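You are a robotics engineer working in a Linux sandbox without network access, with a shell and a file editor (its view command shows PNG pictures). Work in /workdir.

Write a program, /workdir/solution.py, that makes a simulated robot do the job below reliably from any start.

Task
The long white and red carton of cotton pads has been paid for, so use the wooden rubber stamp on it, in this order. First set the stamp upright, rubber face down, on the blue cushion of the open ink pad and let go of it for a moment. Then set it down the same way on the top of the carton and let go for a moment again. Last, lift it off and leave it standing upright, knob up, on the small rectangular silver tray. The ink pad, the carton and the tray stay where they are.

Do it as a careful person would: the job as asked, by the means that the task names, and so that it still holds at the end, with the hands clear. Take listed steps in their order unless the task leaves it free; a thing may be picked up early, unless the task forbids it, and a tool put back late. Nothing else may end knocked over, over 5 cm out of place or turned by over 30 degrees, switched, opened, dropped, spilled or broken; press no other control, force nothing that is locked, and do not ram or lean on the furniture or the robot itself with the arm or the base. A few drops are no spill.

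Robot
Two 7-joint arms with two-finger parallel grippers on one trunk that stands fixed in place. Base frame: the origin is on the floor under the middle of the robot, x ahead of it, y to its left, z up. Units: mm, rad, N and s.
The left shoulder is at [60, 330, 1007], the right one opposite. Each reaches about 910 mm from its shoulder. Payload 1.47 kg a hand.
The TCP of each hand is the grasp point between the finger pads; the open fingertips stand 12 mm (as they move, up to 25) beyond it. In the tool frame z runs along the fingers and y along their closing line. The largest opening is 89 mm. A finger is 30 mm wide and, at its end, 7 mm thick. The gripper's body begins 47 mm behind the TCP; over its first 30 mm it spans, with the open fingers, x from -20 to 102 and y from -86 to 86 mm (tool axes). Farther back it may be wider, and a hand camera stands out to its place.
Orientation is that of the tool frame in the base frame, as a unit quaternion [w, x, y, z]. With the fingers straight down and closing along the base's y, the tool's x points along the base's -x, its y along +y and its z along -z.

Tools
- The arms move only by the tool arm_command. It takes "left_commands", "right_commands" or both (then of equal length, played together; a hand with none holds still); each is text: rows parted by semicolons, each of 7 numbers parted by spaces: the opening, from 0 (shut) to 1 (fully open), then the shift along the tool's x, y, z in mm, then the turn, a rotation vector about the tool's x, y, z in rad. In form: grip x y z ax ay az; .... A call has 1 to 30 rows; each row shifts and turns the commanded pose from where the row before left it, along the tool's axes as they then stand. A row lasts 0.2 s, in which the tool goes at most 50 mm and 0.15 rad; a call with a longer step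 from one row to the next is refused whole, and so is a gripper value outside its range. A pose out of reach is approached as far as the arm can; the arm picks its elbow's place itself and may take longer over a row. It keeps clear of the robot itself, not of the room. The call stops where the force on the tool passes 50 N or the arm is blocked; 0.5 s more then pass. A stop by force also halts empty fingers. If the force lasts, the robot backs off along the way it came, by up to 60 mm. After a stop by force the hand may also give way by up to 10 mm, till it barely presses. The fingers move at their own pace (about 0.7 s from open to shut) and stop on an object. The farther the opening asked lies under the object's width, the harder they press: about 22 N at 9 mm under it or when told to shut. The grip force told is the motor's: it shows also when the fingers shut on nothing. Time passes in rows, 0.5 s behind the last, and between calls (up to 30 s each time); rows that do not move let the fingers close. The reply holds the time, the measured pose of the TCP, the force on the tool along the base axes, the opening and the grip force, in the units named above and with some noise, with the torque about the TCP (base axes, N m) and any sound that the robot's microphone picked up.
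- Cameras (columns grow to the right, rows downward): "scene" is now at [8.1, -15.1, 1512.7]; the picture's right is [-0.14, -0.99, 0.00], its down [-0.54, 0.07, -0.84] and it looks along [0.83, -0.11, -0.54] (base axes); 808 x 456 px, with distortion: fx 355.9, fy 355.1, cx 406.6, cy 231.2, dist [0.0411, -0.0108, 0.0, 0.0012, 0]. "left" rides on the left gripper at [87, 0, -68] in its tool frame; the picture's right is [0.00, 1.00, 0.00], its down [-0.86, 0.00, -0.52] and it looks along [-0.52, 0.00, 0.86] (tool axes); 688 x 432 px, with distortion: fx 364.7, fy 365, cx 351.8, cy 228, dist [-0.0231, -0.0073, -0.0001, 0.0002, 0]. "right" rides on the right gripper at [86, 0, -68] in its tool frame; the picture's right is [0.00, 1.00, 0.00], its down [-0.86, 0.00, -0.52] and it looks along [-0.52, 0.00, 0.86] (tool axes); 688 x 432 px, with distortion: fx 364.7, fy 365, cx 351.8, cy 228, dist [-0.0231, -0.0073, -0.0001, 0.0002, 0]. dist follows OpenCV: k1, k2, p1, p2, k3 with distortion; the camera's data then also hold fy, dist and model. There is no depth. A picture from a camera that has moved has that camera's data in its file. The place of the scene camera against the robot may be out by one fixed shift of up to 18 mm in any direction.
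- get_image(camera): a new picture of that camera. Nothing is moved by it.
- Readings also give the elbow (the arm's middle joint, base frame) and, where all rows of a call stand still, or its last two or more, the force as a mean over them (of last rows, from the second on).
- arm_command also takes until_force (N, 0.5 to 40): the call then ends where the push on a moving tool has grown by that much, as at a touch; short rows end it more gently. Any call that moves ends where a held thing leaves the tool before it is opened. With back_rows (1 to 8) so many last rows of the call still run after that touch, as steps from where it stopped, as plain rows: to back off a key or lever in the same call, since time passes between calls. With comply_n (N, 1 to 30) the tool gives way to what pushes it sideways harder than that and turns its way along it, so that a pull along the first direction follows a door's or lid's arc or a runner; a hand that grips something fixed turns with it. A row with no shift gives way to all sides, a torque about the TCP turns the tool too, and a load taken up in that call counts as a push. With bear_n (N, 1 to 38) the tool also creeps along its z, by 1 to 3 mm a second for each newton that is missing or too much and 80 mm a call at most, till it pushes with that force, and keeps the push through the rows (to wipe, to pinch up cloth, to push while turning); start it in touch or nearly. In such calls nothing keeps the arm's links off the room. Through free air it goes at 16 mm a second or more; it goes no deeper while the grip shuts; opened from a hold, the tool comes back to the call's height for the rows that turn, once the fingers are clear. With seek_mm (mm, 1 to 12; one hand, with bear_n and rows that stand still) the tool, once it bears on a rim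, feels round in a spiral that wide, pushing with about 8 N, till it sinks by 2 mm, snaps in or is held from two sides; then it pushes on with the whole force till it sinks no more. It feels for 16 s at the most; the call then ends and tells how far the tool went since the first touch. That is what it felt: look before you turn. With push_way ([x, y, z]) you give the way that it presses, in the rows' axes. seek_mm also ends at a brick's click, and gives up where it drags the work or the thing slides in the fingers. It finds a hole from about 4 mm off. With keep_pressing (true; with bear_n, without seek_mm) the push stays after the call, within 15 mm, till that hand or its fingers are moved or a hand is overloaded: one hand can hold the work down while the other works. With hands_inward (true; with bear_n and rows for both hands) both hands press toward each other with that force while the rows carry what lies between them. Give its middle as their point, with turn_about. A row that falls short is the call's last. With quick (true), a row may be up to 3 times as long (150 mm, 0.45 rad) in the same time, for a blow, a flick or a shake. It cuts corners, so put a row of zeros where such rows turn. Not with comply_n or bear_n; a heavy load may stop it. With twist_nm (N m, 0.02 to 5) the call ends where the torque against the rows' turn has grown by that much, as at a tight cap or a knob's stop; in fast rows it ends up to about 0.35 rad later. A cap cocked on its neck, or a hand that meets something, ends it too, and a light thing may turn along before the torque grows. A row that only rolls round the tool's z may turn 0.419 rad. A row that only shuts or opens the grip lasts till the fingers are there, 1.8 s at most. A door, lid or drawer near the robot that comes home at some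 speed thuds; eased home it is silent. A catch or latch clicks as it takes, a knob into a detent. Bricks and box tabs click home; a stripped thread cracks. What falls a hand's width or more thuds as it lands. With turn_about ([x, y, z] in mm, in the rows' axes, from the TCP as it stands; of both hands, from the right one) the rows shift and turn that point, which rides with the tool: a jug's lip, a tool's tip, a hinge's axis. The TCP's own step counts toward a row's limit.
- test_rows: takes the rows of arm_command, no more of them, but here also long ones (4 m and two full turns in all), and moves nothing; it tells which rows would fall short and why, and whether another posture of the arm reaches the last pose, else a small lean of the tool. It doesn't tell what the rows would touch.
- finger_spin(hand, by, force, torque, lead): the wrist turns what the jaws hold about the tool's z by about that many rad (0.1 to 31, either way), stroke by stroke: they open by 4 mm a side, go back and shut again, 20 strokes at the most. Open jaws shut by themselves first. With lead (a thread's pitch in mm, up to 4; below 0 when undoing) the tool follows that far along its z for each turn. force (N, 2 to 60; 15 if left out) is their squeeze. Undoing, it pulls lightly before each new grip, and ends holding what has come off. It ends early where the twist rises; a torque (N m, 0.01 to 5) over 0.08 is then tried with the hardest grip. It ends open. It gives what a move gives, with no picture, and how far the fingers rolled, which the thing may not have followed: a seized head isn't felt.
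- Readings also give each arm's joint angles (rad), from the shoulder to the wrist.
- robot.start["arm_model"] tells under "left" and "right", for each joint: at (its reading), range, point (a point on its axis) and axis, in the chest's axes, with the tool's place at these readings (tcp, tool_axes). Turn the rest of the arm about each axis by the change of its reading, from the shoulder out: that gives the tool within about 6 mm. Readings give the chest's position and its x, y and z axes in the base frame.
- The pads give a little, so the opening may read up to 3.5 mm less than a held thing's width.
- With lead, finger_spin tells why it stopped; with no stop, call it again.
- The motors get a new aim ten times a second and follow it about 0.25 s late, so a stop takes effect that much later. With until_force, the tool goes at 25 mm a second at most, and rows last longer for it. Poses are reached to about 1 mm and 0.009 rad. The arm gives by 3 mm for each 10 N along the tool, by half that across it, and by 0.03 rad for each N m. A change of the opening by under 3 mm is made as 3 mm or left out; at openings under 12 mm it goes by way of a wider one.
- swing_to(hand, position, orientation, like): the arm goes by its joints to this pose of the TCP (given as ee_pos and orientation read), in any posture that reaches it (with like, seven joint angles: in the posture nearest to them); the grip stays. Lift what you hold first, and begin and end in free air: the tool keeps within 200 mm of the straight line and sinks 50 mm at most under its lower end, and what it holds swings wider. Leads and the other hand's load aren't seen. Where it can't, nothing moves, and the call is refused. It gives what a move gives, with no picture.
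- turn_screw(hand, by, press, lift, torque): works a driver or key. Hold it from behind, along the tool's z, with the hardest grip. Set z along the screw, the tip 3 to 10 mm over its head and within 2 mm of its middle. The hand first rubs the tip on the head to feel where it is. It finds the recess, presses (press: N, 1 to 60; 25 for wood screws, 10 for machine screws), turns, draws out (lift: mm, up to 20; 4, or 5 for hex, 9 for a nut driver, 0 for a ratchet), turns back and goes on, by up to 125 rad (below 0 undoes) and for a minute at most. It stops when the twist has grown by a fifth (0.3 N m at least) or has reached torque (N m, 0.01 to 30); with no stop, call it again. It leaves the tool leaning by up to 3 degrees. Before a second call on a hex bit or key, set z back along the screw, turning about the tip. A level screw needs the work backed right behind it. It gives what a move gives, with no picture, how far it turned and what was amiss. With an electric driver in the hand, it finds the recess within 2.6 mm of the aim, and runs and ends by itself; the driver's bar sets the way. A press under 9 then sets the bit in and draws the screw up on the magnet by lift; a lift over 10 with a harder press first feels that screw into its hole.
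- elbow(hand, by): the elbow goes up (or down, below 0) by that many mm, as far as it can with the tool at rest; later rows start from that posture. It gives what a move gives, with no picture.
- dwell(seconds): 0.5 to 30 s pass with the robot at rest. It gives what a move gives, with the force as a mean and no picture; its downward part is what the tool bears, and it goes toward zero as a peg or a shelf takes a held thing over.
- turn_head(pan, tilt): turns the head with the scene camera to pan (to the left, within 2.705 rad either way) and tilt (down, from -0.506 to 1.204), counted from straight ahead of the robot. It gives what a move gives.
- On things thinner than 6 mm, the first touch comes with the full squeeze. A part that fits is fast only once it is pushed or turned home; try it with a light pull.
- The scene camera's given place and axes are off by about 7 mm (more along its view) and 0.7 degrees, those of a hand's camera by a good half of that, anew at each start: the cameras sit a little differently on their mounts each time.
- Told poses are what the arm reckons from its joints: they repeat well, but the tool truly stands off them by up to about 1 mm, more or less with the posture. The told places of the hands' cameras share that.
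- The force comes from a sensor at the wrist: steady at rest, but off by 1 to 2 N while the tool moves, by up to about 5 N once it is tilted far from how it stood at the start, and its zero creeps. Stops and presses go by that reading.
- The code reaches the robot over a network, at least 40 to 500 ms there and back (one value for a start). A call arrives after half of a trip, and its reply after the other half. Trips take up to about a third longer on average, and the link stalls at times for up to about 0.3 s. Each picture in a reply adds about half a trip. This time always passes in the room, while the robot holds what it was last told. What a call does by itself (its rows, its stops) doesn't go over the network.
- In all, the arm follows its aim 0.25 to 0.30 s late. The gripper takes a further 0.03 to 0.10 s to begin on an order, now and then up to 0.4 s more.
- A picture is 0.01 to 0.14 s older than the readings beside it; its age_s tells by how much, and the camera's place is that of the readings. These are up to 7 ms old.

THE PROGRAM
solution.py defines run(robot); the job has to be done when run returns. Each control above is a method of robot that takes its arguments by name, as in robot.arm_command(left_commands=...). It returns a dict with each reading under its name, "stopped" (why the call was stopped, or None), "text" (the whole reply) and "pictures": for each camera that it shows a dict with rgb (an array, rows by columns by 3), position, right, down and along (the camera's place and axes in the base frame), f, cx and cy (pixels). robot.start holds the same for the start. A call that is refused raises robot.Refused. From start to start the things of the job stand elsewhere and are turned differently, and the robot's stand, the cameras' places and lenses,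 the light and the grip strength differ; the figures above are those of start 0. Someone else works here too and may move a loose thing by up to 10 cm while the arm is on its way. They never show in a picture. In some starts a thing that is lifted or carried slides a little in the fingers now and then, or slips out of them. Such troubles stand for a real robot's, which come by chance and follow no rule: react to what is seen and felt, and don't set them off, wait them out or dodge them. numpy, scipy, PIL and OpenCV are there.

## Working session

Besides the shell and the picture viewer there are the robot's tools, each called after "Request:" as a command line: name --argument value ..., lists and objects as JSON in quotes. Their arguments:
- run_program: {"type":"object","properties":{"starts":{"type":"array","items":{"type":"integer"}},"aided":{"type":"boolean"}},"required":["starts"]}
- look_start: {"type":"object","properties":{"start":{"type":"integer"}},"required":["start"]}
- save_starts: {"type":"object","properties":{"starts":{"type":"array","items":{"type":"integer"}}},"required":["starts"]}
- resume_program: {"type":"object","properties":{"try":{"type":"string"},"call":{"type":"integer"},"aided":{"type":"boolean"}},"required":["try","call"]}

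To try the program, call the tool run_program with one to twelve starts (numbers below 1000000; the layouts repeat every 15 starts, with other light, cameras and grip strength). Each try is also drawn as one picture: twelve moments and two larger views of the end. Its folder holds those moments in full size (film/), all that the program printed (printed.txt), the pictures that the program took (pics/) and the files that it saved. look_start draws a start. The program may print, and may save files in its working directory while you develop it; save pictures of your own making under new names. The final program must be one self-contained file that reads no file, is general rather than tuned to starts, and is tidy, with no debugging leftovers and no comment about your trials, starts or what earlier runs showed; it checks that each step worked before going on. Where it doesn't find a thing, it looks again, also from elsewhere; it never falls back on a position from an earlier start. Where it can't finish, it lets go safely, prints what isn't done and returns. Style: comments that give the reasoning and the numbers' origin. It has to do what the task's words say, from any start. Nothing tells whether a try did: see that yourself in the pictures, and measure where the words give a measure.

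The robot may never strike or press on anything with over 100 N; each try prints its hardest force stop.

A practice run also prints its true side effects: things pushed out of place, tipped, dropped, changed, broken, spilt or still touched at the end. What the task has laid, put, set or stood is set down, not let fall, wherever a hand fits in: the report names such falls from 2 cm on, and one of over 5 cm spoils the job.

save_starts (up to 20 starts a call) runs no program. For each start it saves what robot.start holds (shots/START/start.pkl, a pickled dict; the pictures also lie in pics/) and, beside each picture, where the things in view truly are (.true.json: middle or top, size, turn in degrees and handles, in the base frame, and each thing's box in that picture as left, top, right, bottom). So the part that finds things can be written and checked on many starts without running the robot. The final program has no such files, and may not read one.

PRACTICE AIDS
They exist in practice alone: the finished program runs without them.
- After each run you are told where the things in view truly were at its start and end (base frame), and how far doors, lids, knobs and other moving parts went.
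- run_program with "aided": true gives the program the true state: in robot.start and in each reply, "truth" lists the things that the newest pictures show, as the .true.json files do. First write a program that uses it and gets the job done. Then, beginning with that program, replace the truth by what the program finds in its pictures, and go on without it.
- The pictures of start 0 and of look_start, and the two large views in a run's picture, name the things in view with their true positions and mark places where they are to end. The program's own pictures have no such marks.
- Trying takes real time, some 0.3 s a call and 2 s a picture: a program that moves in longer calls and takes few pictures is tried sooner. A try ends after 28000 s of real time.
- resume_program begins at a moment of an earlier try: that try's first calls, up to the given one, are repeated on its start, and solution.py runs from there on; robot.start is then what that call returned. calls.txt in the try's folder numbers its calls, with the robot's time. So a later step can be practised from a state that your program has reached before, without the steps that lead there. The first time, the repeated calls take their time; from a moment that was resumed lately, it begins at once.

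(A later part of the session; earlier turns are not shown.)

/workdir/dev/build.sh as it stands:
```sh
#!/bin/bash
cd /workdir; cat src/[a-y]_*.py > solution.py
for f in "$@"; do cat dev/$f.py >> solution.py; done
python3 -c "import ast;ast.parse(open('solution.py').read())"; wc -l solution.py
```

```bash
cd /workdir; cp -r src dev/src_backup9; dev/build.sh tail tail_near
```

```text
1529 solution.py
```

Request:
run_program --starts '[475,476,477,478,479,480,481,483,485,487]' --aided true

```text
start 475: the program ran to its end; ended at 406 s after 175 calls; force stops 0; side effects: none; picture: runs/039_start475/film.png
truly, at the start (base frame, mm): rubber stamp middle [564.0, -261.0, 839.0], turned 57.0 degrees; ink pad top [616.0, -103.0, 814.0], turned -105.0 degrees; cotton pad carton middle [763.0, -605.0, 831.0], turned -93.0 degrees; silver tray top [645.0, 325.0, 804.0], turned 67.0 degrees; ink pad middle [651.0, -112.0, 808.0], turned -105.0 degrees
truly, at the end (base frame, mm): rubber stamp middle [648.0, 325.0, 843.0], turned 52.0 degrees; ink pad top [616.0, -103.0, 814.0], turned -105.0 degrees; cotton pad carton middle [765.0, -609.0, 831.0], turned -94.0 degrees; silver tray top [645.0, 325.0, 804.0], turned 67.0 degrees; silver display tray middle [645.0, 325.0, 804.0], turned 67.0 degrees
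truly, parts that move: copper wire reel turns from 0 (shut) to 360 (open) degrees: 0 at the start, 0 to 0 on the way, 0 at the end; coil winder crank turns from 0 (shut) to 360 (open) degrees: 0 at the start, 0 to 0 on the way, 0 at the end; punch guide turns from 0 (shut) to 100 (open) degrees: -0 at the start, -0 to -0 on the way, -0 at the end
The stamp stands on the ink pad.
The stamp has slipped out of the right hand.
The stamp stands on the ink pad.
The stamp stands on the carton.
The stamp has slipped out of the right hand.
The stamp stands on the tray.

start 476: the program ran to its end; ended at 400 s after 167 calls; force stops 0; side effects: none; picture: runs/039_start476/film.png
truly, at the start (base frame, mm): rubber stamp middle [614.0, -212.0, 839.0], turned -74.0 degrees; ink pad top [696.0, -61.0, 814.0], turned 92.0 degrees; cotton pad carton middle [768.0, -315.0, 831.0], turned -74.0 degrees; silver tray top [650.0, 189.0, 804.0], turned 164.0 degrees; silver display tray middle [650.0, 189.0, 804.0], turned 164.0 degrees; ink pad middle [660.0, -62.0, 808.0], turned 92.0 degrees
truly, at the end (base frame, mm): rubber stamp middle [650.0, 193.0, 843.0], turned 179.0 degrees; ink pad top [695.0, -60.0, 814.0], turned 92.0 degrees; cotton pad carton middle [769.0, -318.0, 831.0], turned -74.0 degrees; silver tray top [650.0, 189.0, 804.0], turned 164.0 degrees
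truly, parts that move: punch case lid turns from 0 (shut) to 105 (open) degrees: -0 at the start, -0 to -0 on the way, -0 at the end
The stamp stands on the ink pad.
The stamp has slipped out of the right hand.
The stamp stands on the ink pad.
The stamp stands on the carton.
The stamp has slipped out of the right hand.
The stamp stands on the tray.

start 477: the program ran to its end; ended at 562 s after 221 calls; force stops 0; side effects: stamp was dropped, not set down; picture: runs/039_start477/film.png
truly, at the start (base frame, mm): rubber stamp middle [696.0, -108.0, 839.0], turned -13.0 degrees; ink pad top [552.0, -73.0, 814.0], turned -173.0 degrees; cotton pad carton middle [664.0, -509.0, 831.0], turned -98.0 degrees; silver tray top [633.0, 306.0, 804.0], turned 102.0 degrees; ink pad middle [557.0, -109.0, 808.0], turned -173.0 degrees
truly, at the end (base frame, mm): rubber stamp middle [632.0, 310.0, 843.0], turned -63.0 degrees; ink pad top [553.0, -73.0, 814.0], turned -173.0 degrees; cotton pad carton middle [664.0, -509.0, 831.0], turned -98.0 degrees; silver tray top [633.0, 306.0, 804.0], turned 102.0 degrees; silver display tray middle [633.0, 306.0, 804.0], turned 102.0 degrees
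truly, parts that move: spray bottle trigger turns from 0 (shut) to 20 (open) degrees: -0 at the start, -0 to -0 on the way, -0 at the end; coil winder crank turns from 0 (shut) to 360 (open) degrees: 0 at the start, 0 to 0 on the way, 0 at the end; punch case lid turns from 0 (shut) to 105 (open) degrees: -0 at the start, -0 to -0 on the way, -0 at the end; copper wire reel turns from 0 (shut) to 360 (open) degrees: 0 at the start, 0 to 0 on the way, 0 at the end; punch guide turns from 0 (shut) to 100 (open) degrees: -0 at the start, -0 to -0 on the way, -0 at the end
The stamp stands on the ink pad.
The stamp has slipped out of the right hand.
The stamp met nothing to stand on.
The stamp met nothing to stand on.
The stamp stands on the ink pad.
The stamp stands on the carton.
The stamp has slipped out of the right hand.
The stamp is not where it was expected.
The stamp stands on the tray.

start 478: the program ran to its end; ended at 419 s after 169 calls; force stops 0; side effects: none; picture: runs/039_start478/film.png
truly, at the start (base frame, mm): rubber stamp middle [710.0, -269.0, 839.0], turned -26.0 degrees; ink pad top [616.0, -10.0, 814.0], turned 155.0 degrees; cotton pad carton middle [629.0, -343.0, 831.0], turned 1.0 degrees; silver tray top [603.0, 181.0, 804.0], turned -107.0 degrees; silver display tray middle [603.0, 181.0, 804.0], turned -107.0 degrees; ink pad middle [601.0, -43.0, 808.0], turned 155.0 degrees
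truly, at the end (base frame, mm): rubber stamp middle [604.0, 180.0, 843.0], turned -79.0 degrees; ink pad top [617.0, -11.0, 814.0], turned 155.0 degrees; cotton pad carton middle [629.0, -343.0, 831.0], turned 1.0 degrees; silver tray top [603.0, 181.0, 804.0], turned -107.0 degrees; silver display tray middle [603.0, 181.0, 804.0], turned -107.0 degrees
truly, parts that move: spray bottle trigger turns from 0 (shut) to 20 (open) degrees: -0 at the start, -0 to -0 on the way, -0 at the end; coil winder crank turns from 0 (shut) to 360 (open) degrees: 0 at the start, 0 to 0 on the way, 0 at the end; copper wire reel turns from 0 (shut) to 360 (open) degrees: 0 at the start, 0 to 0 on the way, 0 at the end; punch case lid turns from 0 (shut) to 105 (open) degrees: -0 at the start, -0 to -0 on the way, -0 at the end
The stamp stands on the ink pad.
The stamp has slipped out of the right hand.
The stamp stands on the ink pad.
The stamp stands on the carton.
The stamp has slipped out of the right hand.
The stamp stands on the tray.

start 479: the program ran to its end; ended at 1198 s after 419 calls; force stops 0; side effects: stamp tipped; stamp on the floor; stamp was dropped, not set down; picture: runs/039_start479/film.png
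truly, at the start (base frame, mm): rubber stamp middle [660.0, -169.0, 839.0], turned 171.0 degrees; ink pad top [539.0, -131.0, 814.0], turned -172.0 degrees; cotton pad carton middle [601.0, -404.0, 831.0], turned -131.0 degrees; silver tray top [644.0, 141.0, 804.0], turned 130.0 degrees; ink pad middle [544.0, -167.0, 808.0], turned -172.0 degrees
truly, at the end (base frame, mm): rubber stamp middle [677.0, -11.0, 16.0], turned -23.0 degrees; ink pad top [539.0, -130.0, 814.0], turned -172.0 degrees; cotton pad carton middle [601.0, -405.0, 831.0], turned -131.0 degrees; silver tray top [644.0, 141.0, 804.0], turned 130.0 degrees; ink pad middle [544.0, -166.0, 808.0], turned -172.0 degrees
truly, parts that move: copper wire reel turns from 0 (shut) to 360 (open) degrees: 0 at the start, 0 to 0 on the way, 0 at the end; ultrasonic cleaner start key slides from 0 (shut) to 2 (open) mm: -0 at the start, -0 to -0 on the way, -0 at the end; spray bottle trigger turns from 0 (shut) to 20 (open) degrees: -0 at the start, -0 to -0 on the way, -0 at the end; coil winder crank turns from 0 (shut) to 360 (open) degrees: 0 at the start, 0 to 0 on the way, 0 at the end
The stamp stands on the ink pad.
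The stamp has slipped out of the right hand.
The stamp has slipped out of the right hand.
The stamp stands on the ink pad.
The stamp stands on the carton.
The stamp has slipped out of the right hand.
The stamp has slipped out of the right hand.
The stamp has slipped out of the left hand.
Not found: the stamp.
Not found: the stamp.
Not found: the stamp.
Not found: the stamp.
Not found: the stamp.
Not found: the stamp.
Not found: the stamp.
Not found: the stamp.
Not found: the stamp.
Not done: standing the stamp on the tray.

start 480: the program ran to its end; ended at 366 s after 168 calls; force stops 0; side effects: none; picture: runs/039_start480/film.png
truly, at the start (base frame, mm): rubber stamp middle [758.0, -297.0, 839.0], turned 78.0 degrees; ink pad top [694.0, -6.0, 814.0], turned -16.0 degrees; cotton pad carton middle [645.0, -417.0, 831.0], turned -68.0 degrees; silver tray top [772.0, 187.0, 804.0], turned 13.0 degrees
truly, at the end (base frame, mm): rubber stamp middle [775.0, 186.0, 843.0], turned -31.0 degrees; ink pad top [694.0, -7.0, 814.0], turned -16.0 degrees; cotton pad carton middle [645.0, -417.0, 831.0], turned -68.0 degrees; silver tray top [772.0, 187.0, 804.0], turned 13.0 degrees
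truly, parts that move: coil winder crank turns from 0 (shut) to 360 (open) degrees: 0 at the start, 0 to 0 on the way, 0 at the end; copper wire reel turns from 0 (shut) to 360 (open) degrees: 0 at the start, 0 to 0 on the way, 0 at the end; punch case lid turns from 0 (shut) to 105 (open) degrees: -0 at the start, -0 to -0 on the way, -0 at the end
The stamp stands on the ink pad.
The stamp has slipped out of the right hand.
The stamp stands on the ink pad.
The stamp stands on the carton.
The stamp has slipped out of the right hand.
The stamp stands on the tray.

start 481: the program ran to its end; ended at 340 s after 165 calls; force stops 0; side effects: none; picture: runs/039_start481/film.png
truly, at the start (base frame, mm): rubber stamp middle [663.0, -254.0, 839.0], turned 21.0 degrees; ink pad top [628.0, -23.0, 814.0], turned -166.0 degrees; cotton pad carton middle [773.0, -473.0, 831.0], turned -85.0 degrees; silver tray top [719.0, 146.0, 804.0], turned -90.0 degrees; ink pad middle [637.0, -58.0, 808.0], turned -166.0 degrees; silver display tray middle [719.0, 146.0, 804.0], turned -90.0 degrees
truly, at the end (base frame, mm): rubber stamp middle [725.0, 144.0, 843.0], turned -75.0 degrees; ink pad top [630.0, -24.0, 814.0], turned -166.0 degrees; cotton pad carton middle [773.0, -473.0, 831.0], turned -85.0 degrees; silver tray top [719.0, 146.0, 804.0], turned -90.0 degrees
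truly, parts that move: copper wire reel turns from 0 (shut) to 360 (open) degrees: 0 at the start, 0 to 0 on the way, 0 at the end; coil winder crank turns from 0 (shut) to 360 (open) degrees: 0 at the start, 0 to 0 on the way, 0 at the end; punch case lid turns from 0 (shut) to 105 (open) degrees: -0 at the start, -0 to -0 on the way, -0 at the end
The stamp stands on the ink pad.
The stamp has slipped out of the right hand.
The stamp stands on the ink pad.
The stamp stands on the carton.
The stamp has slipped out of the right hand.
The stamp stands on the tray.

start 483: the program ran to its end; ended at 407 s after 184 calls; force stops 0; side effects: none; picture: runs/039_start483/film.png
truly, at the start (base frame, mm): rubber stamp middle [556.0, -438.0, 839.0], turned 171.0 degrees; ink pad top [557.0, -204.0, 814.0], turned -105.0 degrees; cotton pad carton middle [647.0, -456.0, 831.0], turned -80.0 degrees; silver tray top [679.0, 232.0, 804.0], turned 87.0 degrees; ink pad middle [592.0, -213.0, 808.0], turned -105.0 degrees
truly, at the end (base frame, mm): rubber stamp middle [682.0, 233.0, 843.0], turned 73.0 degrees; ink pad top [557.0, -203.0, 814.0], turned -105.0 degrees; cotton pad carton middle [648.0, -455.0, 831.0], turned -79.0 degrees; silver tray top [679.0, 232.0, 804.0], turned 87.0 degrees; ink pad middle [591.0, -212.0, 808.0], turned -105.0 degrees; spray bottle trigger middle [815.0, 611.0, 1025.0], turned to -0.0 degrees (shut 0.0, open 20.0)
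truly, parts that move: spray bottle trigger turns from 0 (shut) to 20 (open) degrees: -0 at the start, -0 to -0 on the way, -0 at the end; ultrasonic cleaner start key slides from 0 (shut) to 2 (open) mm: -0 at the start, -0 to -0 on the way, -0 at the end; coil winder crank turns from 0 (shut) to 360 (open) degrees: 0 at the start, 0 to 0 on the way, 0 at the end; copper wire reel turns from 0 (shut) to 360 (open) degrees: 0 at the start, 0 to 0 on the way, 0 at the end; punch case lid turns from 0 (shut) to 105 (open) degrees: -0 at the start, -0 to -0 on the way, -0 at the end
The stamp stands on the ink pad.
The stamp has slipped out of the right hand.
The stamp stands on the ink pad.
The stamp stands on the carton.
The stamp has slipped out of the right hand.
The right hand did not arrive: stopped in row 5 (right hand): the force on the tool changed by as much as was asked; the commanded pose now lies on the row's line, as far along as the tool got.
The stamp stands on the tray.

start 485: the program ran to its end; ended at 322 s after 157 calls; force stops 0; side effects: none; picture: runs/039_start485/film.png
truly, at the start (base frame, mm): rubber stamp middle [659.0, -349.0, 839.0], turned -100.0 degrees; ink pad top [632.0, -47.0, 814.0], turned -165.0 degrees; cotton pad carton middle [665.0, -606.0, 831.0], turned 53.0 degrees; silver tray top [655.0, 117.0, 804.0], turned -86.0 degrees
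truly, at the end (base frame, mm): rubber stamp middle [655.0, 113.0, 843.0], turned 109.0 degrees; ink pad top [633.0, -46.0, 814.0], turned -165.0 degrees; cotton pad carton middle [667.0, -608.0, 831.0], turned 52.0 degrees; silver tray top [655.0, 117.0, 804.0], turned -86.0 degrees
truly, parts that move: spray bottle trigger turns from 0 (shut) to 20 (open) degrees: -0 at the start, -0 to -0 on the way, -0 at the end; coil winder crank turns from 0 (shut) to 360 (open) degrees: 0 at the start, 0 to 0 on the way, 0 at the end; copper wire reel turns from 0 (shut) to 360 (open) degrees: 0 at the start, 0 to 0 on the way, 0 at the end
The stamp stands on the ink pad.
The stamp has slipped out of the right hand.
The stamp stands on the ink pad.
The stamp stands on the carton.
The stamp has slipped out of the right hand.
The stamp is not where it was expected.
The stamp stands on the tray.

start 487: the program ran to its end; ended at 512 s after 218 calls; force stops 0; side effects: none; picture: runs/039_start487/film.png
truly, at the start (base frame, mm): rubber stamp middle [596.0, 13.0, 839.0], turned -38.0 degrees; ink pad top [664.0, 284.0, 814.0], turned -71.0 degrees; cotton pad carton middle [626.0, -149.0, 831.0], turned -39.0 degrees; silver tray top [669.0, 450.0, 804.0], turned 171.0 degrees
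truly, at the end (base frame, mm): rubber stamp middle [670.0, 445.0, 843.0], turned -23.0 degrees; ink pad top [664.0, 284.0, 814.0], turned -71.0 degrees; cotton pad carton middle [624.0, -155.0, 831.0], turned -38.0 degrees; silver tray top [669.0, 450.0, 804.0], turned 171.0 degrees; silver display tray middle [669.0, 450.0, 804.0], turned 171.0 degrees; ink pad middle [698.0, 296.0, 808.0], turned -71.0 degrees
truly, parts that move: punch case lid turns from 0 (shut) to 105 (open) degrees: -0 at the start, -0 to -0 on the way, -0 at the end
The stamp stands on the ink pad.
The stamp has slipped out of the left hand.
The left arm refused a move: it found no way there; nothing moved
The stamp stands on the ink pad.
The stamp stands on the carton.
The stamp has slipped out of the left hand.
The stamp stands on the tray.
```

```bash
cd /workdir; ls; ls dev; wc -l src/*.py; cat dev/build.sh; ls -d */ | head -50
```

```text
dev
pics
runs
shots
solution.py
src
start0
aided1.py
aided1_lib.py
aided2.py
alike.py
alldel.py
base.py
beside.py
build.sh
cam.py
cover.py
data.py
errs.py
landings.py
layouts.py
lean.py
lib.py
lib2.py
lid.py
lying.py
mont.py
moved.py
nominal.py
padfirst.py
padfirst2.py
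picn.py
ratings.py
ratio.py
shifts.pkl
show.sh
sol_backup_aided2.py
src_backup1
src_backup2
src_backup3
src_backup4
src_backup5
src_backup6
src_backup7
src_backup8
src_backup9
sub.py
surveys.pkl
t1.py
t10.py
t11.py
t12.py
t13.py
t14.py
t15.py
t16.py
t2.py
t20.py
t21.py
t22.py
t220.py
t23.py
t24.py
t25.py
t3.py
t30.py
t306.py
t31.py
t32.py
t33.py
t34.py
t35.py
t36.py
t37.py
t38.py
t38b.py
t39.py
t4.py
t40.py
t463.py
t463b.py
t5.py
t6.py
t7.py
t8.py
t9.py
tail.py
tail_carry.py
tail_drop.py
tail_near.py
tail_resume.py
tail_topple.py
tail_wrist.py
takes.py
tspots.py
  120 src/a_head.py
  435 src/b_vision.py
  210 src/c_arm.py
  231 src/d_plan.py
  446 src/e_job.py
 1442 total
#!/bin/bash
cd /workdir; cat src/[a-y]_*.py > solution.py
for f in "$@"; do cat dev/$f.py >> solution.py; done
python3 -c "import ast;ast.parse(open('solution.py').read())"; wc -l solution.py
dev/
pics/
runs/
shots/
src/
start0/
```

```bash
cd /workdir; cat src/a_head.py src/b_vision.py
```

```text
"""Ink a rubber stamp, stamp the carton with it and stand it on the tray.

The hand cameras find the things by fitting their outlines and colours. The
stamp goes from place to place held by its knob, and from one hand to the other
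where neither reaches both places. Every step is checked by feel and by sight,
and done again from a new look if it did not work.

Lengths are in mm, angles in rad. Sizes of things were measured in pictures.
"""
from collections import namedtuple
from itertools import cycle

import cv2
import numpy as np
from scipy.spatial.transform import Rotation

UP = np.array([0.0, 0.0, 1.0])
HANDS = ('left', 'right')
RANDOM = np.random.default_rng(0)

# The stamp's own frame has its origin in the middle of the knob, z pointing
# away from the rubber and x along the block.
KNOB = 15.9                              # radius of the knob
FOOT = 62.0                              # from the knob's middle to the rubber face
BLOCK = np.array([30.6, 14.7, 7.0])      # half sizes of the wooden block
BLOCK_AT = np.array([0.0, 0.0, -52.0])   # its middle
NECK = [(-41, 8.5), (-35, 8.0), (-29, 7.6), (-23, 8.1), (-18, 10.0), (-14, 11.5), (-10, 13.1)]  # z, radius
RUBBER = np.array([(x * BLOCK[0], y * BLOCK[1], -FOOT) for x in (-1, 1) for y in (-1, 1)])      # corners

# Half length and half width of the face that the stamp is set on, and the
# height of that face over the table.
FACE = {'pad': (48.0, 29.0, 14.0), 'carton': (122.5, 24.0, 62.0), 'tray': (59.0, 39.0, 4.0)}
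# The same for the whole thing. The pad's open lid may lie on either side.
BODY = {'pad': (55.0, 108.0, 16.0), 'carton': (122.5, 24.0, 62.0), 'tray': (65.0, 45.0, 9.0)}


# ---------------------------------------------------------------- geometry

class Pose(namedtuple('Pose', 'p R')):
    """A place p with the three axes as the columns of R, or an array of such."""

    def __matmul__(self, inner):
        return Pose(self.p + (self.R @ inner.p[..., None])[..., 0], self.R @ inner.R)

    def at(self, index):
        return Pose(self.p[index], self.R[index])

    def inverse(self):
        return Pose(-self.R.T @ self.p, self.R.T)

    def moved(self, shift):
        return Pose(self.p + shift, self.R)

    def points(self, local):
        return self.p + np.asarray(local, float) @ self.R.T

    def local(self, points):
        return (np.asarray(points, float) - self.p) @ self.R


def turn(vector):
    return Rotation.from_rotvec(vector).as_matrix()


def unit(v):
    return v / np.maximum(np.linalg.norm(v, axis=-1, keepdims=True), 1e-9)


def grid(*axes):
    return np.stack(np.meshgrid(*axes, indexing='ij'), -1).reshape(-1, len(axes))


def corners(half):
    return grid((-1, 1), (-1, 1), (-1, 1)) * np.asarray(half, float)


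def wrap(angle):
    return (angle + np.pi) % (2 * np.pi) - np.pi


def angle_between(a, b):
    return float(Rotation.from_matrix(a.R.T @ b.R).magnitude())


def tool_axes(heading, tilt):
    """Fingers down, then tilted towards `heading`, the camera on the upper side."""
    heading, tilt = np.asarray(heading)[..., None], np.asarray(tilt)[..., None]
    return turn(heading * UP) @ turn(tilt * [0.0, -1.0, 0.0]) @ np.diag([1.0, -1.0, -1.0])


def heading_of(tool):
    return np.arctan2(tool.R[..., 0, 1], -tool.R[..., 1, 1])


def tilt_of(tool):
    return np.arccos(np.clip(-tool.R[..., 2, 2], -1, 1))


def backed(tool, distance):
    return tool.moved(-distance * tool.R[..., 2])


def not_below(tool, height):
    return tool.moved(max(height - tool.p[2], 0) * UP)


def retreated(tool, distance):
    """Backed, and rising in any case: the wrist of a level hand is close above the things."""
    return not_below(backed(tool, distance), tool.p[2] + distance / 4)


def upright(stamp):
    """Within 8 degrees, which is twice what a fit may be off."""
    return stamp.R[2, 2] > np.cos(0.14)


def outside(pose, half, points):
    """How far points lie outside a level rectangle (below 0: inside)."""
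    over = np.abs(pose.local(points)[..., :2]) - half[:2]
    return np.linalg.norm(np.maximum(over, 0), axis=-1) + np.minimum(over.max(-1), 0)


# ------------------------------------------------------------------ vision

def fingertip(opening):
    """How far the fingertips stand beyond the TCP: they swing out as they shut."""
    return float(np.interp(opening, [0, 32, 62, 89], [25, 24.5, 20.4, 12]))


class Picture:
    """An undistorted picture as fields that can be read at points in space.

    Colours are logarithms of ratios, which shade and exposure hardly change:
    `warm` (green over blue) is about 0.35 on the table, 0.45 on the stamp and
    under 0.2 on white and silver; `red` is red over green.
    """

    def __init__(self, shot, shift=(0, 0, 0)):
        self.eye = np.asarray(shot['position'], float) + shift
        self.axes = np.array([shot['right'], shot['down'], shot['along']], float)
        self.lens = np.array([[shot['f'], 0, shot['cx']], [0, shot['fy'], shot['cy']], [0, 0, 1]])
        rgb = cv2.undistort(np.asarray(shot['rgb'], np.uint8), self.lens, np.asarray(shot['dist'], float))
        r, g, b = cv2.split(np.log(cv2.GaussianBlur(rgb.astype(np.float32), (0, 0), 1.0) + 8))
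        self.colour = cv2.merge([g, r - g, g - b, np.ones_like(g)])
        # An edge is kept as its doubled angle, so that its sign does not
        # matter, with a strength that levels off above the picture's grain.
        layers = cv2.merge([g, 2 * cv2.GaussianBlur(g - b, (0, 0), 0.8)])
        du, dv = cv2.Sobel(layers, -1, 1, 0), cv2.Sobel(layers, -1, 0, 1)
        uu, vv, uv = (du * du).sum(2), (dv * dv).sum(2), (du * dv).sum(2)
        grain = 3 * np.sqrt(np.median(uu + vv))
        size, nearby = np.sqrt(uu + vv) + 1e-6, np.ones((5, 5), np.uint8)
        edges = cv2.merge([uu - vv, 2 * uv]) / (size * (cv2.dilate(size, nearby) + grain))[..., None]
        size = cv2.dilate(np.hypot(du[..., 1], dv[..., 1]), nearby)
        warmer = cv2.merge([du[..., 1], dv[..., 1]]) / (size + grain)[..., None]
        sharp = np.dstack([edges, warmer]).astype(np.float32)
        # The blurred share lets a fit feel an edge from a few pixels off.
        self.edges = sharp + 1.3 * cv2.GaussianBlur(sharp, (0, 0), 3.0)
        self.credit = 0.0   # what a hidden part of the knob's outline counts for; a plain one gives 1

    def hide(self, points):
        """Disregard what lies behind the hull of these points."""
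        mask = np.zeros(self.colour.shape[:2], np.uint8)
        cv2.fillConvexPoly(mask, cv2.convexHull(self.pixels(points).round().astype(np.int32)), 1)
        self.colour[mask > 0] = 0
        self.edges[mask > 0] = 0

    def pixels(self, points):
        ray = (np.asarray(points, float) - self.eye) @ (self.lens @ self.axes).T
        return ray[..., :2] / np.maximum(ray[..., 2:], 1.0)

    def on_level(self, pixels, height):
        """Where the rays through these pixels come down to that height."""
        ray = np.c_[pixels, np.ones(len(pixels))] @ np.linalg.inv(self.lens @ self.axes).T
        return self.eye + ray * ((height - self.eye[2]) / np.minimum(ray[:, 2:], -1e-3))

    def spots(self, height, pitch, near, reach):
        """Points on that level, `pitch` pixels apart, that are in view and within
        an arm's length; with `near`, only those within `reach` of it."""
        rows, columns = self.colour.shape[:2]
        points = self.on_level(grid(np.arange(2, columns, pitch), np.arange(2, rows, pitch)), height)
        keep = np.hypot(points[:, 0] - 60, np.abs(points[:, 1]) - 330) < 950
        if near is not None:
            keep &= np.linalg.norm((points - near)[:, :2], axis=1) < reach
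        return points[keep]

    @staticmethod
    def read(field, pixels):
        pixels = np.clip(pixels, -9, 9000).astype(np.float32)
        # OpenCV takes maps of fewer than 2**15 rows.
        return np.concatenate([cv2.remap(field, pixels[i:i + 30000], None, cv2.INTER_LINEAR)
                               for i in range(0, len(pixels), 30000)])

    def colour_at(self, points):
        """Brightness, red, warm and whether the point is in view at all."""
        light, red, warm, seen = np.moveaxis(self.read(self.colour, self.pixels(points)), -1, 0)
        return light, red, warm, seen > 0.99

    def share_seen(self, points):
        return self.colour_at(np.reshape(points, (-1, *points.shape[-2:])))[3].mean(1).reshape(points.shape[:-2])

    def edge_at(self, points, along):
        """How well edges lie along these lines, how much warmer their right
        side is than their left, and whether they are in view."""
        pixels = self.pixels(points)
        u, v = np.moveaxis(unit(self.pixels(points + along) - pixels), -1, 0)
        field = self.read(self.edges, pixels)
        return (field[..., 0] * (v * v - u * u) - field[..., 1] * 2 * u * v,
                field[..., 3] * u - field[..., 2] * v, field[..., 0] != 0)


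def placed(p, R, local):
    """Points of a thing for many poses at once: poses by points by 3."""
    return p[:, None] + np.asarray(local, float) @ np.swapaxes(R, 1, 2)


def mean_where(values, weights):
    return (values * weights).sum(-1) / np.maximum(weights.sum(-1), 1e-6)


def climb(rate, start, spread, rounds=16, count=140):
    """The best rated pose near `start` and its rating, by an evolution strategy.

    `spread` tells how far to search in the three shifts and the three turns.
    """
    def poses(steps):
        return start.p + steps[:, :3], turn(steps[:, 3:]) @ start.R

    middle, cover = np.zeros(6), np.eye(6)
    spread = np.asarray(spread, float)
    for _ in range(rounds):
        trials = middle + RANDOM.normal(size=(count, 6)) @ np.linalg.cholesky(cover).T
        trials[0] = middle
        best = trials[np.argsort(-rate(*poses(trials * spread)))[:count // 10]]
        cover = 0.4 * cover + 0.6 * (best - middle).T @ (best - middle) / len(best) + 1e-6 * np.eye(6)
        middle = best.mean(0)
    p, R = poses(middle[None] * spread)
    return Pose(p[0], R[0]), float(rate(p, R)[0])


def best_fit(fits):
    """The best of these pairs of a pose and its rating; no pose if there are none."""
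    return max(fits, key=lambda fit: fit[1], default=(None, 0.0))


def peaks(places, ratings, apart, count):
    """Indices of the best rated places that lie well apart."""
    order, found = np.argsort(-ratings), []
    while len(order) and len(found) < count:
        found.append(order[0])
        order = order[np.linalg.norm(places[order] - places[order[0]], axis=1) > apart]
    return found


def line(a, b, count):
    """Points along a straight edge, each with the edge's direction."""
    a, b = np.array(a, float), np.array(b, float)
    share = (np.arange(count)[:, None] + 0.5) / count
    return np.hstack([a + share * (b - a), np.tile(unit(b - a), (count, 1))])


def outline(length, width, z, corner=0.0, pitch=7.0):
    """The four edges of a level rectangle of these half sizes."""
    x, y = length - corner, width - corner
    return np.vstack([line((-x, s * width, z), (x, s * width, z), int(2 * x / pitch)) for s in (-1, 1)]
                     + [line((s * length, -y, z), (s * length, y, z), int(2 * y / pitch)) for s in (-1, 1)])


def rate_lines(picture, p, R, lines):
    fit, _, seen = picture.edge_at(placed(p, R, lines[:, :3]), placed(0 * p, R, lines[:, 3:]))
    return fit, seen


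def share_wooden(picture, points, weights=1.0):
    """How many of these points have the colour of wood, in light or in shade."""
    _, red, warm, seen = picture.colour_at(points)
    return mean_where(ramp(warm, 0.05, 0.2) * ramp(-warm, -1.0, -0.8) * ramp(-red, -0.75, -0.55), seen * weights)


def knob_rim(picture, p, count=32):
    """The knob's outline as this camera sees it, running clockwise."""
    sight = p - picture.eye
    far = np.linalg.norm(sight, axis=1)[:, None, None]
    a = unit(np.cross(picture.axes[1], sight))[:, None]
    b = np.cross(unit(sight)[:, None], a)
    angle = np.linspace(0, 2 * np.pi, count, endpoint=False)[:, None]
    radius = KNOB * far / np.sqrt(np.maximum(far ** 2 - KNOB ** 2, 1))
    return p[:, None] + radius * (a * np.cos(angle) + b * np.sin(angle)), b * np.cos(angle) - a * np.sin(angle)


def rate_knob(picture, p, axis, count=32):
    """How well a round, wood-coloured knob fits there, and how much of it shows."""
    rim, along = knob_rim(picture, p, count)
    fit, warmer, seen = picture.edge_at(rim, along)
    fit = np.where(seen, fit + np.maximum(warmer, -0.1), picture.credit)
    # Where the knob runs into the neck it has no edge; the far side stands in.
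    necked = ((rim - p[:, None]) * axis[:, None]).sum(-1) < -0.4 * KNOB
    fit = np.where(necked, np.roll(fit, count // 2, 1), fit)
    # Each direction has a limited say: two strong straight edges make no knob.
    eighths = np.tanh(fit.reshape(len(p), 8, -1).mean(2))
    ways = (eighths[:, :4] + eighths[:, 4:]) / 2
    wooden = share_wooden(picture, (0.8 * rim + 0.2 * p[:, None])[:, ::count // 8])
    return np.maximum(ways.mean(1) + ways.min(1), 0) / 2 * wooden, seen.mean(1)


# Edges of one wide-open finger in the tool frame, traced in pictures: the end,
# the outer side, and the end and far side of the inner face.
FINGER = np.vstack([line((13.7, 52.7, 11.5), (13.7, 47.9, 11.5), 6),
                    line((13.7, 53.6, -2.4), (13.7, 53.6, 10.0), 10),
                    line((9.9, 45.7, 11.0), (-12.8, 45.7, 11.0), 12),
                    line((-15.9, 45.7, 6.9), (-14.9, 45.7, -14.8), 12)])


def mount_shift(views):
    """How far a camera truly sits from its told place, in the tool frame.

    It is found from where the open fingers show, so that what is seen later is
    placed against the fingers to about a millimetre.
    """
    lines = np.vstack([FINGER, FINGER * [1, -1, 1, -1, 1, -1]])

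    def rate(p, R):
        total = 0
        for picture, tool in views:
            fit, warmer, _ = picture.edge_at(placed(tool.points(p), tool.R @ R, lines[:, :3]),
                                             placed(0 * p, tool.R @ R, lines[:, 3:]))
            total = total + (fit + warmer).mean(1)
        return total

    trials = grid(*[np.arange(-12, 12.1, 1.5)] * 3)
    best = trials[rate(trials, np.tile(np.eye(3), (len(trials), 1, 1))).argmax()]
    return -climb(rate, Pose(best, np.eye(3)), [1, 1, 1, 0, 0, 0.005])[0].p


def table_height(pairs):
    """The level on which two pictures from different places agree best."""
    def agreement(height):
        total = 0
        for a, b in pairs:
            points = a.on_level(grid(np.arange(20, 670, 4.0), np.arange(20, 280, 4.0)), height)[:, None]
            first, second = (each.read(each.edges, each.pixels(points))[..., :2] for each in (a, b))
            total += (first * second).sum()
        return total

    eye = pairs[0][0].eye[2]
    coarse = max(np.arange(eye - 650, eye - 250, 3.0), key=agreement)
    return float(max(coarse + np.arange(-3, 3.1, 0.5), key=agreement))


def patch(xs, ys, z=0.0):
    return np.array([(x, y, z) for x in xs for y in ys], float)


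def ramp(value, low, high):
    return np.clip((value - low) / (high - low), 0, 1)


def rate_colours(picture, name, p, R, trust):
    """How well the colours fit the pad, carton or tray there: about 1 at best.

    What is out of view has a small say, and counts as a match of `trust`.
    """
    def share(points, measure):
        *colours, seen = picture.colour_at(placed(p, R, points))
        return mean_where(np.where(seen, measure(*colours), trust), np.where(seen, 1.0, 0.3))

    def blue(light, red, warm):
        return ramp(-red - warm, 0.3, 0.55)

    def crimson(light, red, warm):
        return ramp(red - warm, 0.08, 0.28)     # glare fades it from over 1 to 0.3

    def white(light, red, warm):
        return ramp(-warm, -0.22, -0.1) * ramp(light, 4.6, 5.0) * (1 - blue(light, red, warm))

    def grey(light, red, warm):
        return ramp(-np.abs(warm - 0.1), -0.25, -0.14) * (1 - crimson(light, red, warm))

    if name == 'pad':       # a blue cushion in a dark rim, with the dark lid on one side
        cushion = patch(np.linspace(-44, 44, 5), (-25, 0, 25))
        light, _, _, seen = picture.colour_at(placed(p, R, cushion))
        sides = [picture.colour_at(placed(p, R, patch((-35, 0, 35), (55 * s, 89 * s), -10)))[0] for s in (-1, 1)]
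        # The lid is up to 0.45 lighter than the cushion; the mat is 1.1 lighter than the blue pouch on it.
        lidless = ramp(np.array(sides) - mean_where(light, seen)[:, None], 0.6, 0.9).mean(2).min(0)
        return share(cushion, blue) * (1 - share(outline(57, 38, 2, pitch=22)[:, :3], blue)) * (1 - lidless)
    if name == 'carton':    # a red end, and white beyond it
        end = share(np.vstack([patch((-117, -97, -76, -55), (-19, 19)), patch((-118, -54), (0,))]), crimson)
        rest = share(patch(np.linspace(-43, 116, 7), (-19, 19)), white)
        return end * rest
    # Glare and colour cast shift silver and wood alike, and the wood stays about 0.2 warmer.
    floor = patch(np.linspace(-52, 52, 5), (-32, 0, 32))
    silver = mean_where(*picture.colour_at(placed(p, R, floor))[2:])[:, None]
    around = share(outline(75, 55, -4, pitch=24)[:, :3], lambda light, red, warm: ramp(warm - silver, 0.06, 0.15))
    return share(floor, grey) * around


# The sharpest edges of each thing, in the frame of its face.
EDGES = {'pad': np.vstack([outline(50.3, 31.5, 0, 2, 4), outline(55, 36, 2, 3, 6)]),
         'carton': np.vstack([outline(122.5, 24, 0, 1, 6), line((-49, -22, 0), (-49, 22, 0), 8)]),
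         'tray': outline(65, 45, 5, 12, 4)}


def fit_place(pictures, name, guess, spread, trust):
    """Fit colours and edges together, over the pictures that show the thing."""
    def rate(p, R):
        total, shown = 0, 0
        for picture in pictures:
            fit, seen = rate_lines(picture, p, R, EDGES[name])
            weight = seen.mean(1)
            total = total + weight * rate_colours(picture, name, p, R, trust) * (1 + mean_where(fit, seen)) / 2
            shown = shown + weight
        # A smaller thing would fit as well if it floated. The table's height is good to 10 mm.
        return total / np.maximum(shown, 0.4) * ramp(-np.abs(p[:, 2] - guess.p[2]), -20, -10)

    return climb(rate, guess, spread, 12, 100)


def find_place(pictures, name, table, near=None, reach=150.0):
    """Pose and rating of the pad's cushion, the carton's top or the tray's floor.

    With `near`, only the surroundings of that point are searched.
    """
    trust = 0.3     # low, so that what is out of view is not sought out
    height = table + FACE[name][2]
    turns = turn(np.arange(0, 2 * np.pi if name == 'carton' else np.pi, np.pi / 18)[:, None] * UP)
    guesses = []
    for picture in pictures:
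        spots = picture.spots(height, 6.0, near, reach)
        spots = spots[np.unique((spots / 8).round(), axis=0, return_index=True)[1]]
        if len(spots):      # bare wood need not be tried
            spots = spots[picture.colour_at(spots[:, None])[2][:, 0] < 0.3]
        if not len(spots):
            continue
        p, R = np.repeat(spots, len(turns), 0), np.tile(turns, (len(spots), 1, 1))
        rating = rate_colours(picture, name, p, R, trust)
        guesses += [Pose(p[i], R[i]) for i in peaks(p, rating, 25, 3) if rating[i] > 0.3]
    # One picture alone cannot tell the height.
    spread = [5, 5, 3 if len(pictures) > 1 else 0, 0, 0, 0.08]
    return best_fit(fit_place(pictures, name, guess, spread, trust) for guess in guesses)


def block_edges(pitch=4.5):
    """Points along the block's edges: place, direction, and both faces' normals."""
    normals = np.vstack([np.eye(3), -np.eye(3)])
    rows = []
    for i, a in enumerate(normals):
        for b in normals[:i]:
            along = np.cross(a, b)
            if along.any():
                middle, half = BLOCK_AT + (a + b) * BLOCK, along * (BLOCK - 1.5)
                points = line(middle - half, middle + half, int(2 * np.abs(half).max() / pitch))
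                rows += [[*point, *a, *b] for point in points]
    return np.array(rows)


BLOCK_EDGES = block_edges()
# Points on the block's wooden faces (top, long sides, ends), in shares of its half sizes.
BLOCK_WOOD = np.vstack([grid((-0.7, 0.7), (-0.4, 0.4), (1,)), grid((-0.7, 0.7), (-1, 1), (0,)),
                        grid((-1, 1), (0,), (0,))])


def rate_stamp(pictures, p, R):
    """How well the outlines of knob, neck and block fit: about 1 at best."""
    total, shown = 0, 0
    for picture in pictures:
        knob, seen = rate_knob(picture, p, R[:, :, 2])
        eye = ((picture.eye - p)[:, None] @ R)        # in the stamp's frame
        sight = BLOCK_EDGES[:, :3] - eye
        first, second = [-(unit(sight) * BLOCK_EDGES[:, k:k + 3]).sum(-1) for k in (6, 9)]
        # Two edges of a face seen edge-on are one in the picture and count once.
        outer, crease = first * second < 0, ramp(np.minimum(first, second), 0.1, 0.4)
        side = unit(np.cross(UP, eye))
        z, radius = np.array(NECK).T[:, :, None]
        slope = np.gradient(radius, z[:, 0], axis=0)
        points = np.concatenate([eye + sight] + [z * UP + s * radius * side for s in (1, -1)], 1)
        along = np.concatenate([0 * sight + BLOCK_EDGES[:, 3:6]] + [-s * UP - slope * side for s in (1, -1)], 1)
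        neck = np.ones((len(p), 2 * len(NECK)))
        facing = np.hstack([outer + crease, neck])
        inward = np.hstack([outer * np.sign(second), neck])
        ray = unit(points - eye)
        clear = (np.linalg.norm(np.cross(ray, points), axis=-1) > KNOB + 1) | ((ray * points).sum(-1) < 0)
        length = np.linalg.norm(np.cross(ray, along), axis=-1)
        back = np.swapaxes(R, 1, 2)
        fit, warmer, _ = picture.edge_at(p[:, None] + points @ back, along @ back)
        weight = facing * clear * length
        fit = np.tanh(1.3 * fit + 0.5 * np.maximum(inward * warmer, -0.1))
        # Between a sum and a mean, so that neither much nor little outline is favoured.
        lines = (fit * weight).sum(1) / (0.5 * weight.sum(1) + 35)
        # Without a look at the block's colour, the rim of the pad would pass for one.
        wood = BLOCK_AT + BLOCK_WOOD * BLOCK
        squareness = np.maximum((unit(eye - wood) * np.trunc(BLOCK_WOOD)).sum(-1), 0)
        wooden = 0.4 + 0.6 * ramp(share_wooden(picture, placed(p, R, wood), squareness), 0.1, 0.6)
        total = total + seen * (knob + 0.1) * np.maximum(lines + 0.1, 0) * wooden
        shown = shown + seen
    return total / (shown + 0.15)


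HEADINGS = turn(np.arange(0, 2 * np.pi, np.pi / 36)[:, None] * UP)
# The ways the stamp rests on a level top, each as its knob's height and its
# turns. It lies on the block's long side, or on the short side with the knob down.
STANDING = FOOT, HEADINGS[:36]
LYING = KNOB, np.concatenate([HEADINGS @ turn([np.pi / 2, 0, 0]), HEADINGS @ turn([0, np.pi / 2 + 0.31, 0])])


def resting_way(stamp):
    """The stamp's own direction that would point up, were it to settle on a level top."""
    on_end = LYING[1][-1, 2]
    ways = np.array([UP, (0, 1, 0), (0, -1, 0), on_end, on_end * (-1, 1, 1)])
    return ways[(ways @ stamp.R[2]).argmax()]


def fit_stamp(pictures, guess):
    """The best fit near a guess. Close to a way in which the stamp rests on a
    level top, it is taken to rest so, which is more exact than the fit."""
    def rate(p, R):
        return rate_stamp(pictures, p, R)

    spread = np.array([2, 2, 3, 0.05, 0.05, 0.05])
    pose, rating = climb(rate, climb(rate, guess, spread, 12)[0], spread / 2, 10)
    up = pose.R @ resting_way(pose)
    level = Pose(pose.p, Rotation.align_vectors(UP, up)[0].as_matrix() @ pose.R)
    level, level_rating = climb(rate, level, [1, 1, 1.5, 0, 0, 0.03], 8, 100)
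    # The slope of a lying stamp hardly shows from above: a false one gains up to 8 %, a true one 25 % or more.
    doubtful = not upright(level) and rating < 1.15 * level_rating
    return (level, level_rating) if up[2] > np.cos(0.14) or doubtful else (pose, rating)


def find_stamp(pictures, levels, near=None, reach=130.0, ways=(STANDING, LYING)):
    """Pose and rating of the stamp, resting on one of these levels."""
    guesses = []
    for picture in pictures:
        for level in levels:
            for height, turns in ways:
                spots = picture.spots(level + height, 3.0, near, reach)
                if not len(spots):
                    continue
                for i in peaks(spots, rate_knob(picture, spots, 0 * spots, 16)[0], 8, 5):
                    rating = rate_stamp([picture], np.tile(spots[i], (len(turns), 1)), turns)
                    guesses.append((rating.max(), Pose(spots[i], turns[rating.argmax()])))
    guesses.sort(key=lambda guess: -guess[0])
    fits = [climb(lambda p, R: rate_stamp(pictures, p, R), guess, [2.5, 2.5, 2, 0, 0, 0.08], 8, 100)
            for _, guess in guesses[:8]]
    fits.sort(key=lambda fit: -fit[1])
    return best_fit(fit_stamp(pictures, pose) for pose, _ in fits[:2])


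def table_front(pictures, table, nearest):
    """The x of the table's front edge: the clearest long line at the table's
    height between the robot and the nearest thing that stands on it."""
    xs = np.arange(nearest - 300, nearest, 1.0)
    points = patch(xs, np.arange(-500, 500, 10.0), table).reshape(len(xs), -1, 3)
    step = 0
    for picture in pictures:
        (near, *_, near_seen), (far, *_, far_seen) = (picture.colour_at(points + [s, 0, 0]) for s in (-3, 3))
        step = step + (np.clip(far - near, -0.3, 0.3) * near_seen * far_seen).sum(1)
    return float(xs[np.abs(step).argmax()])
```

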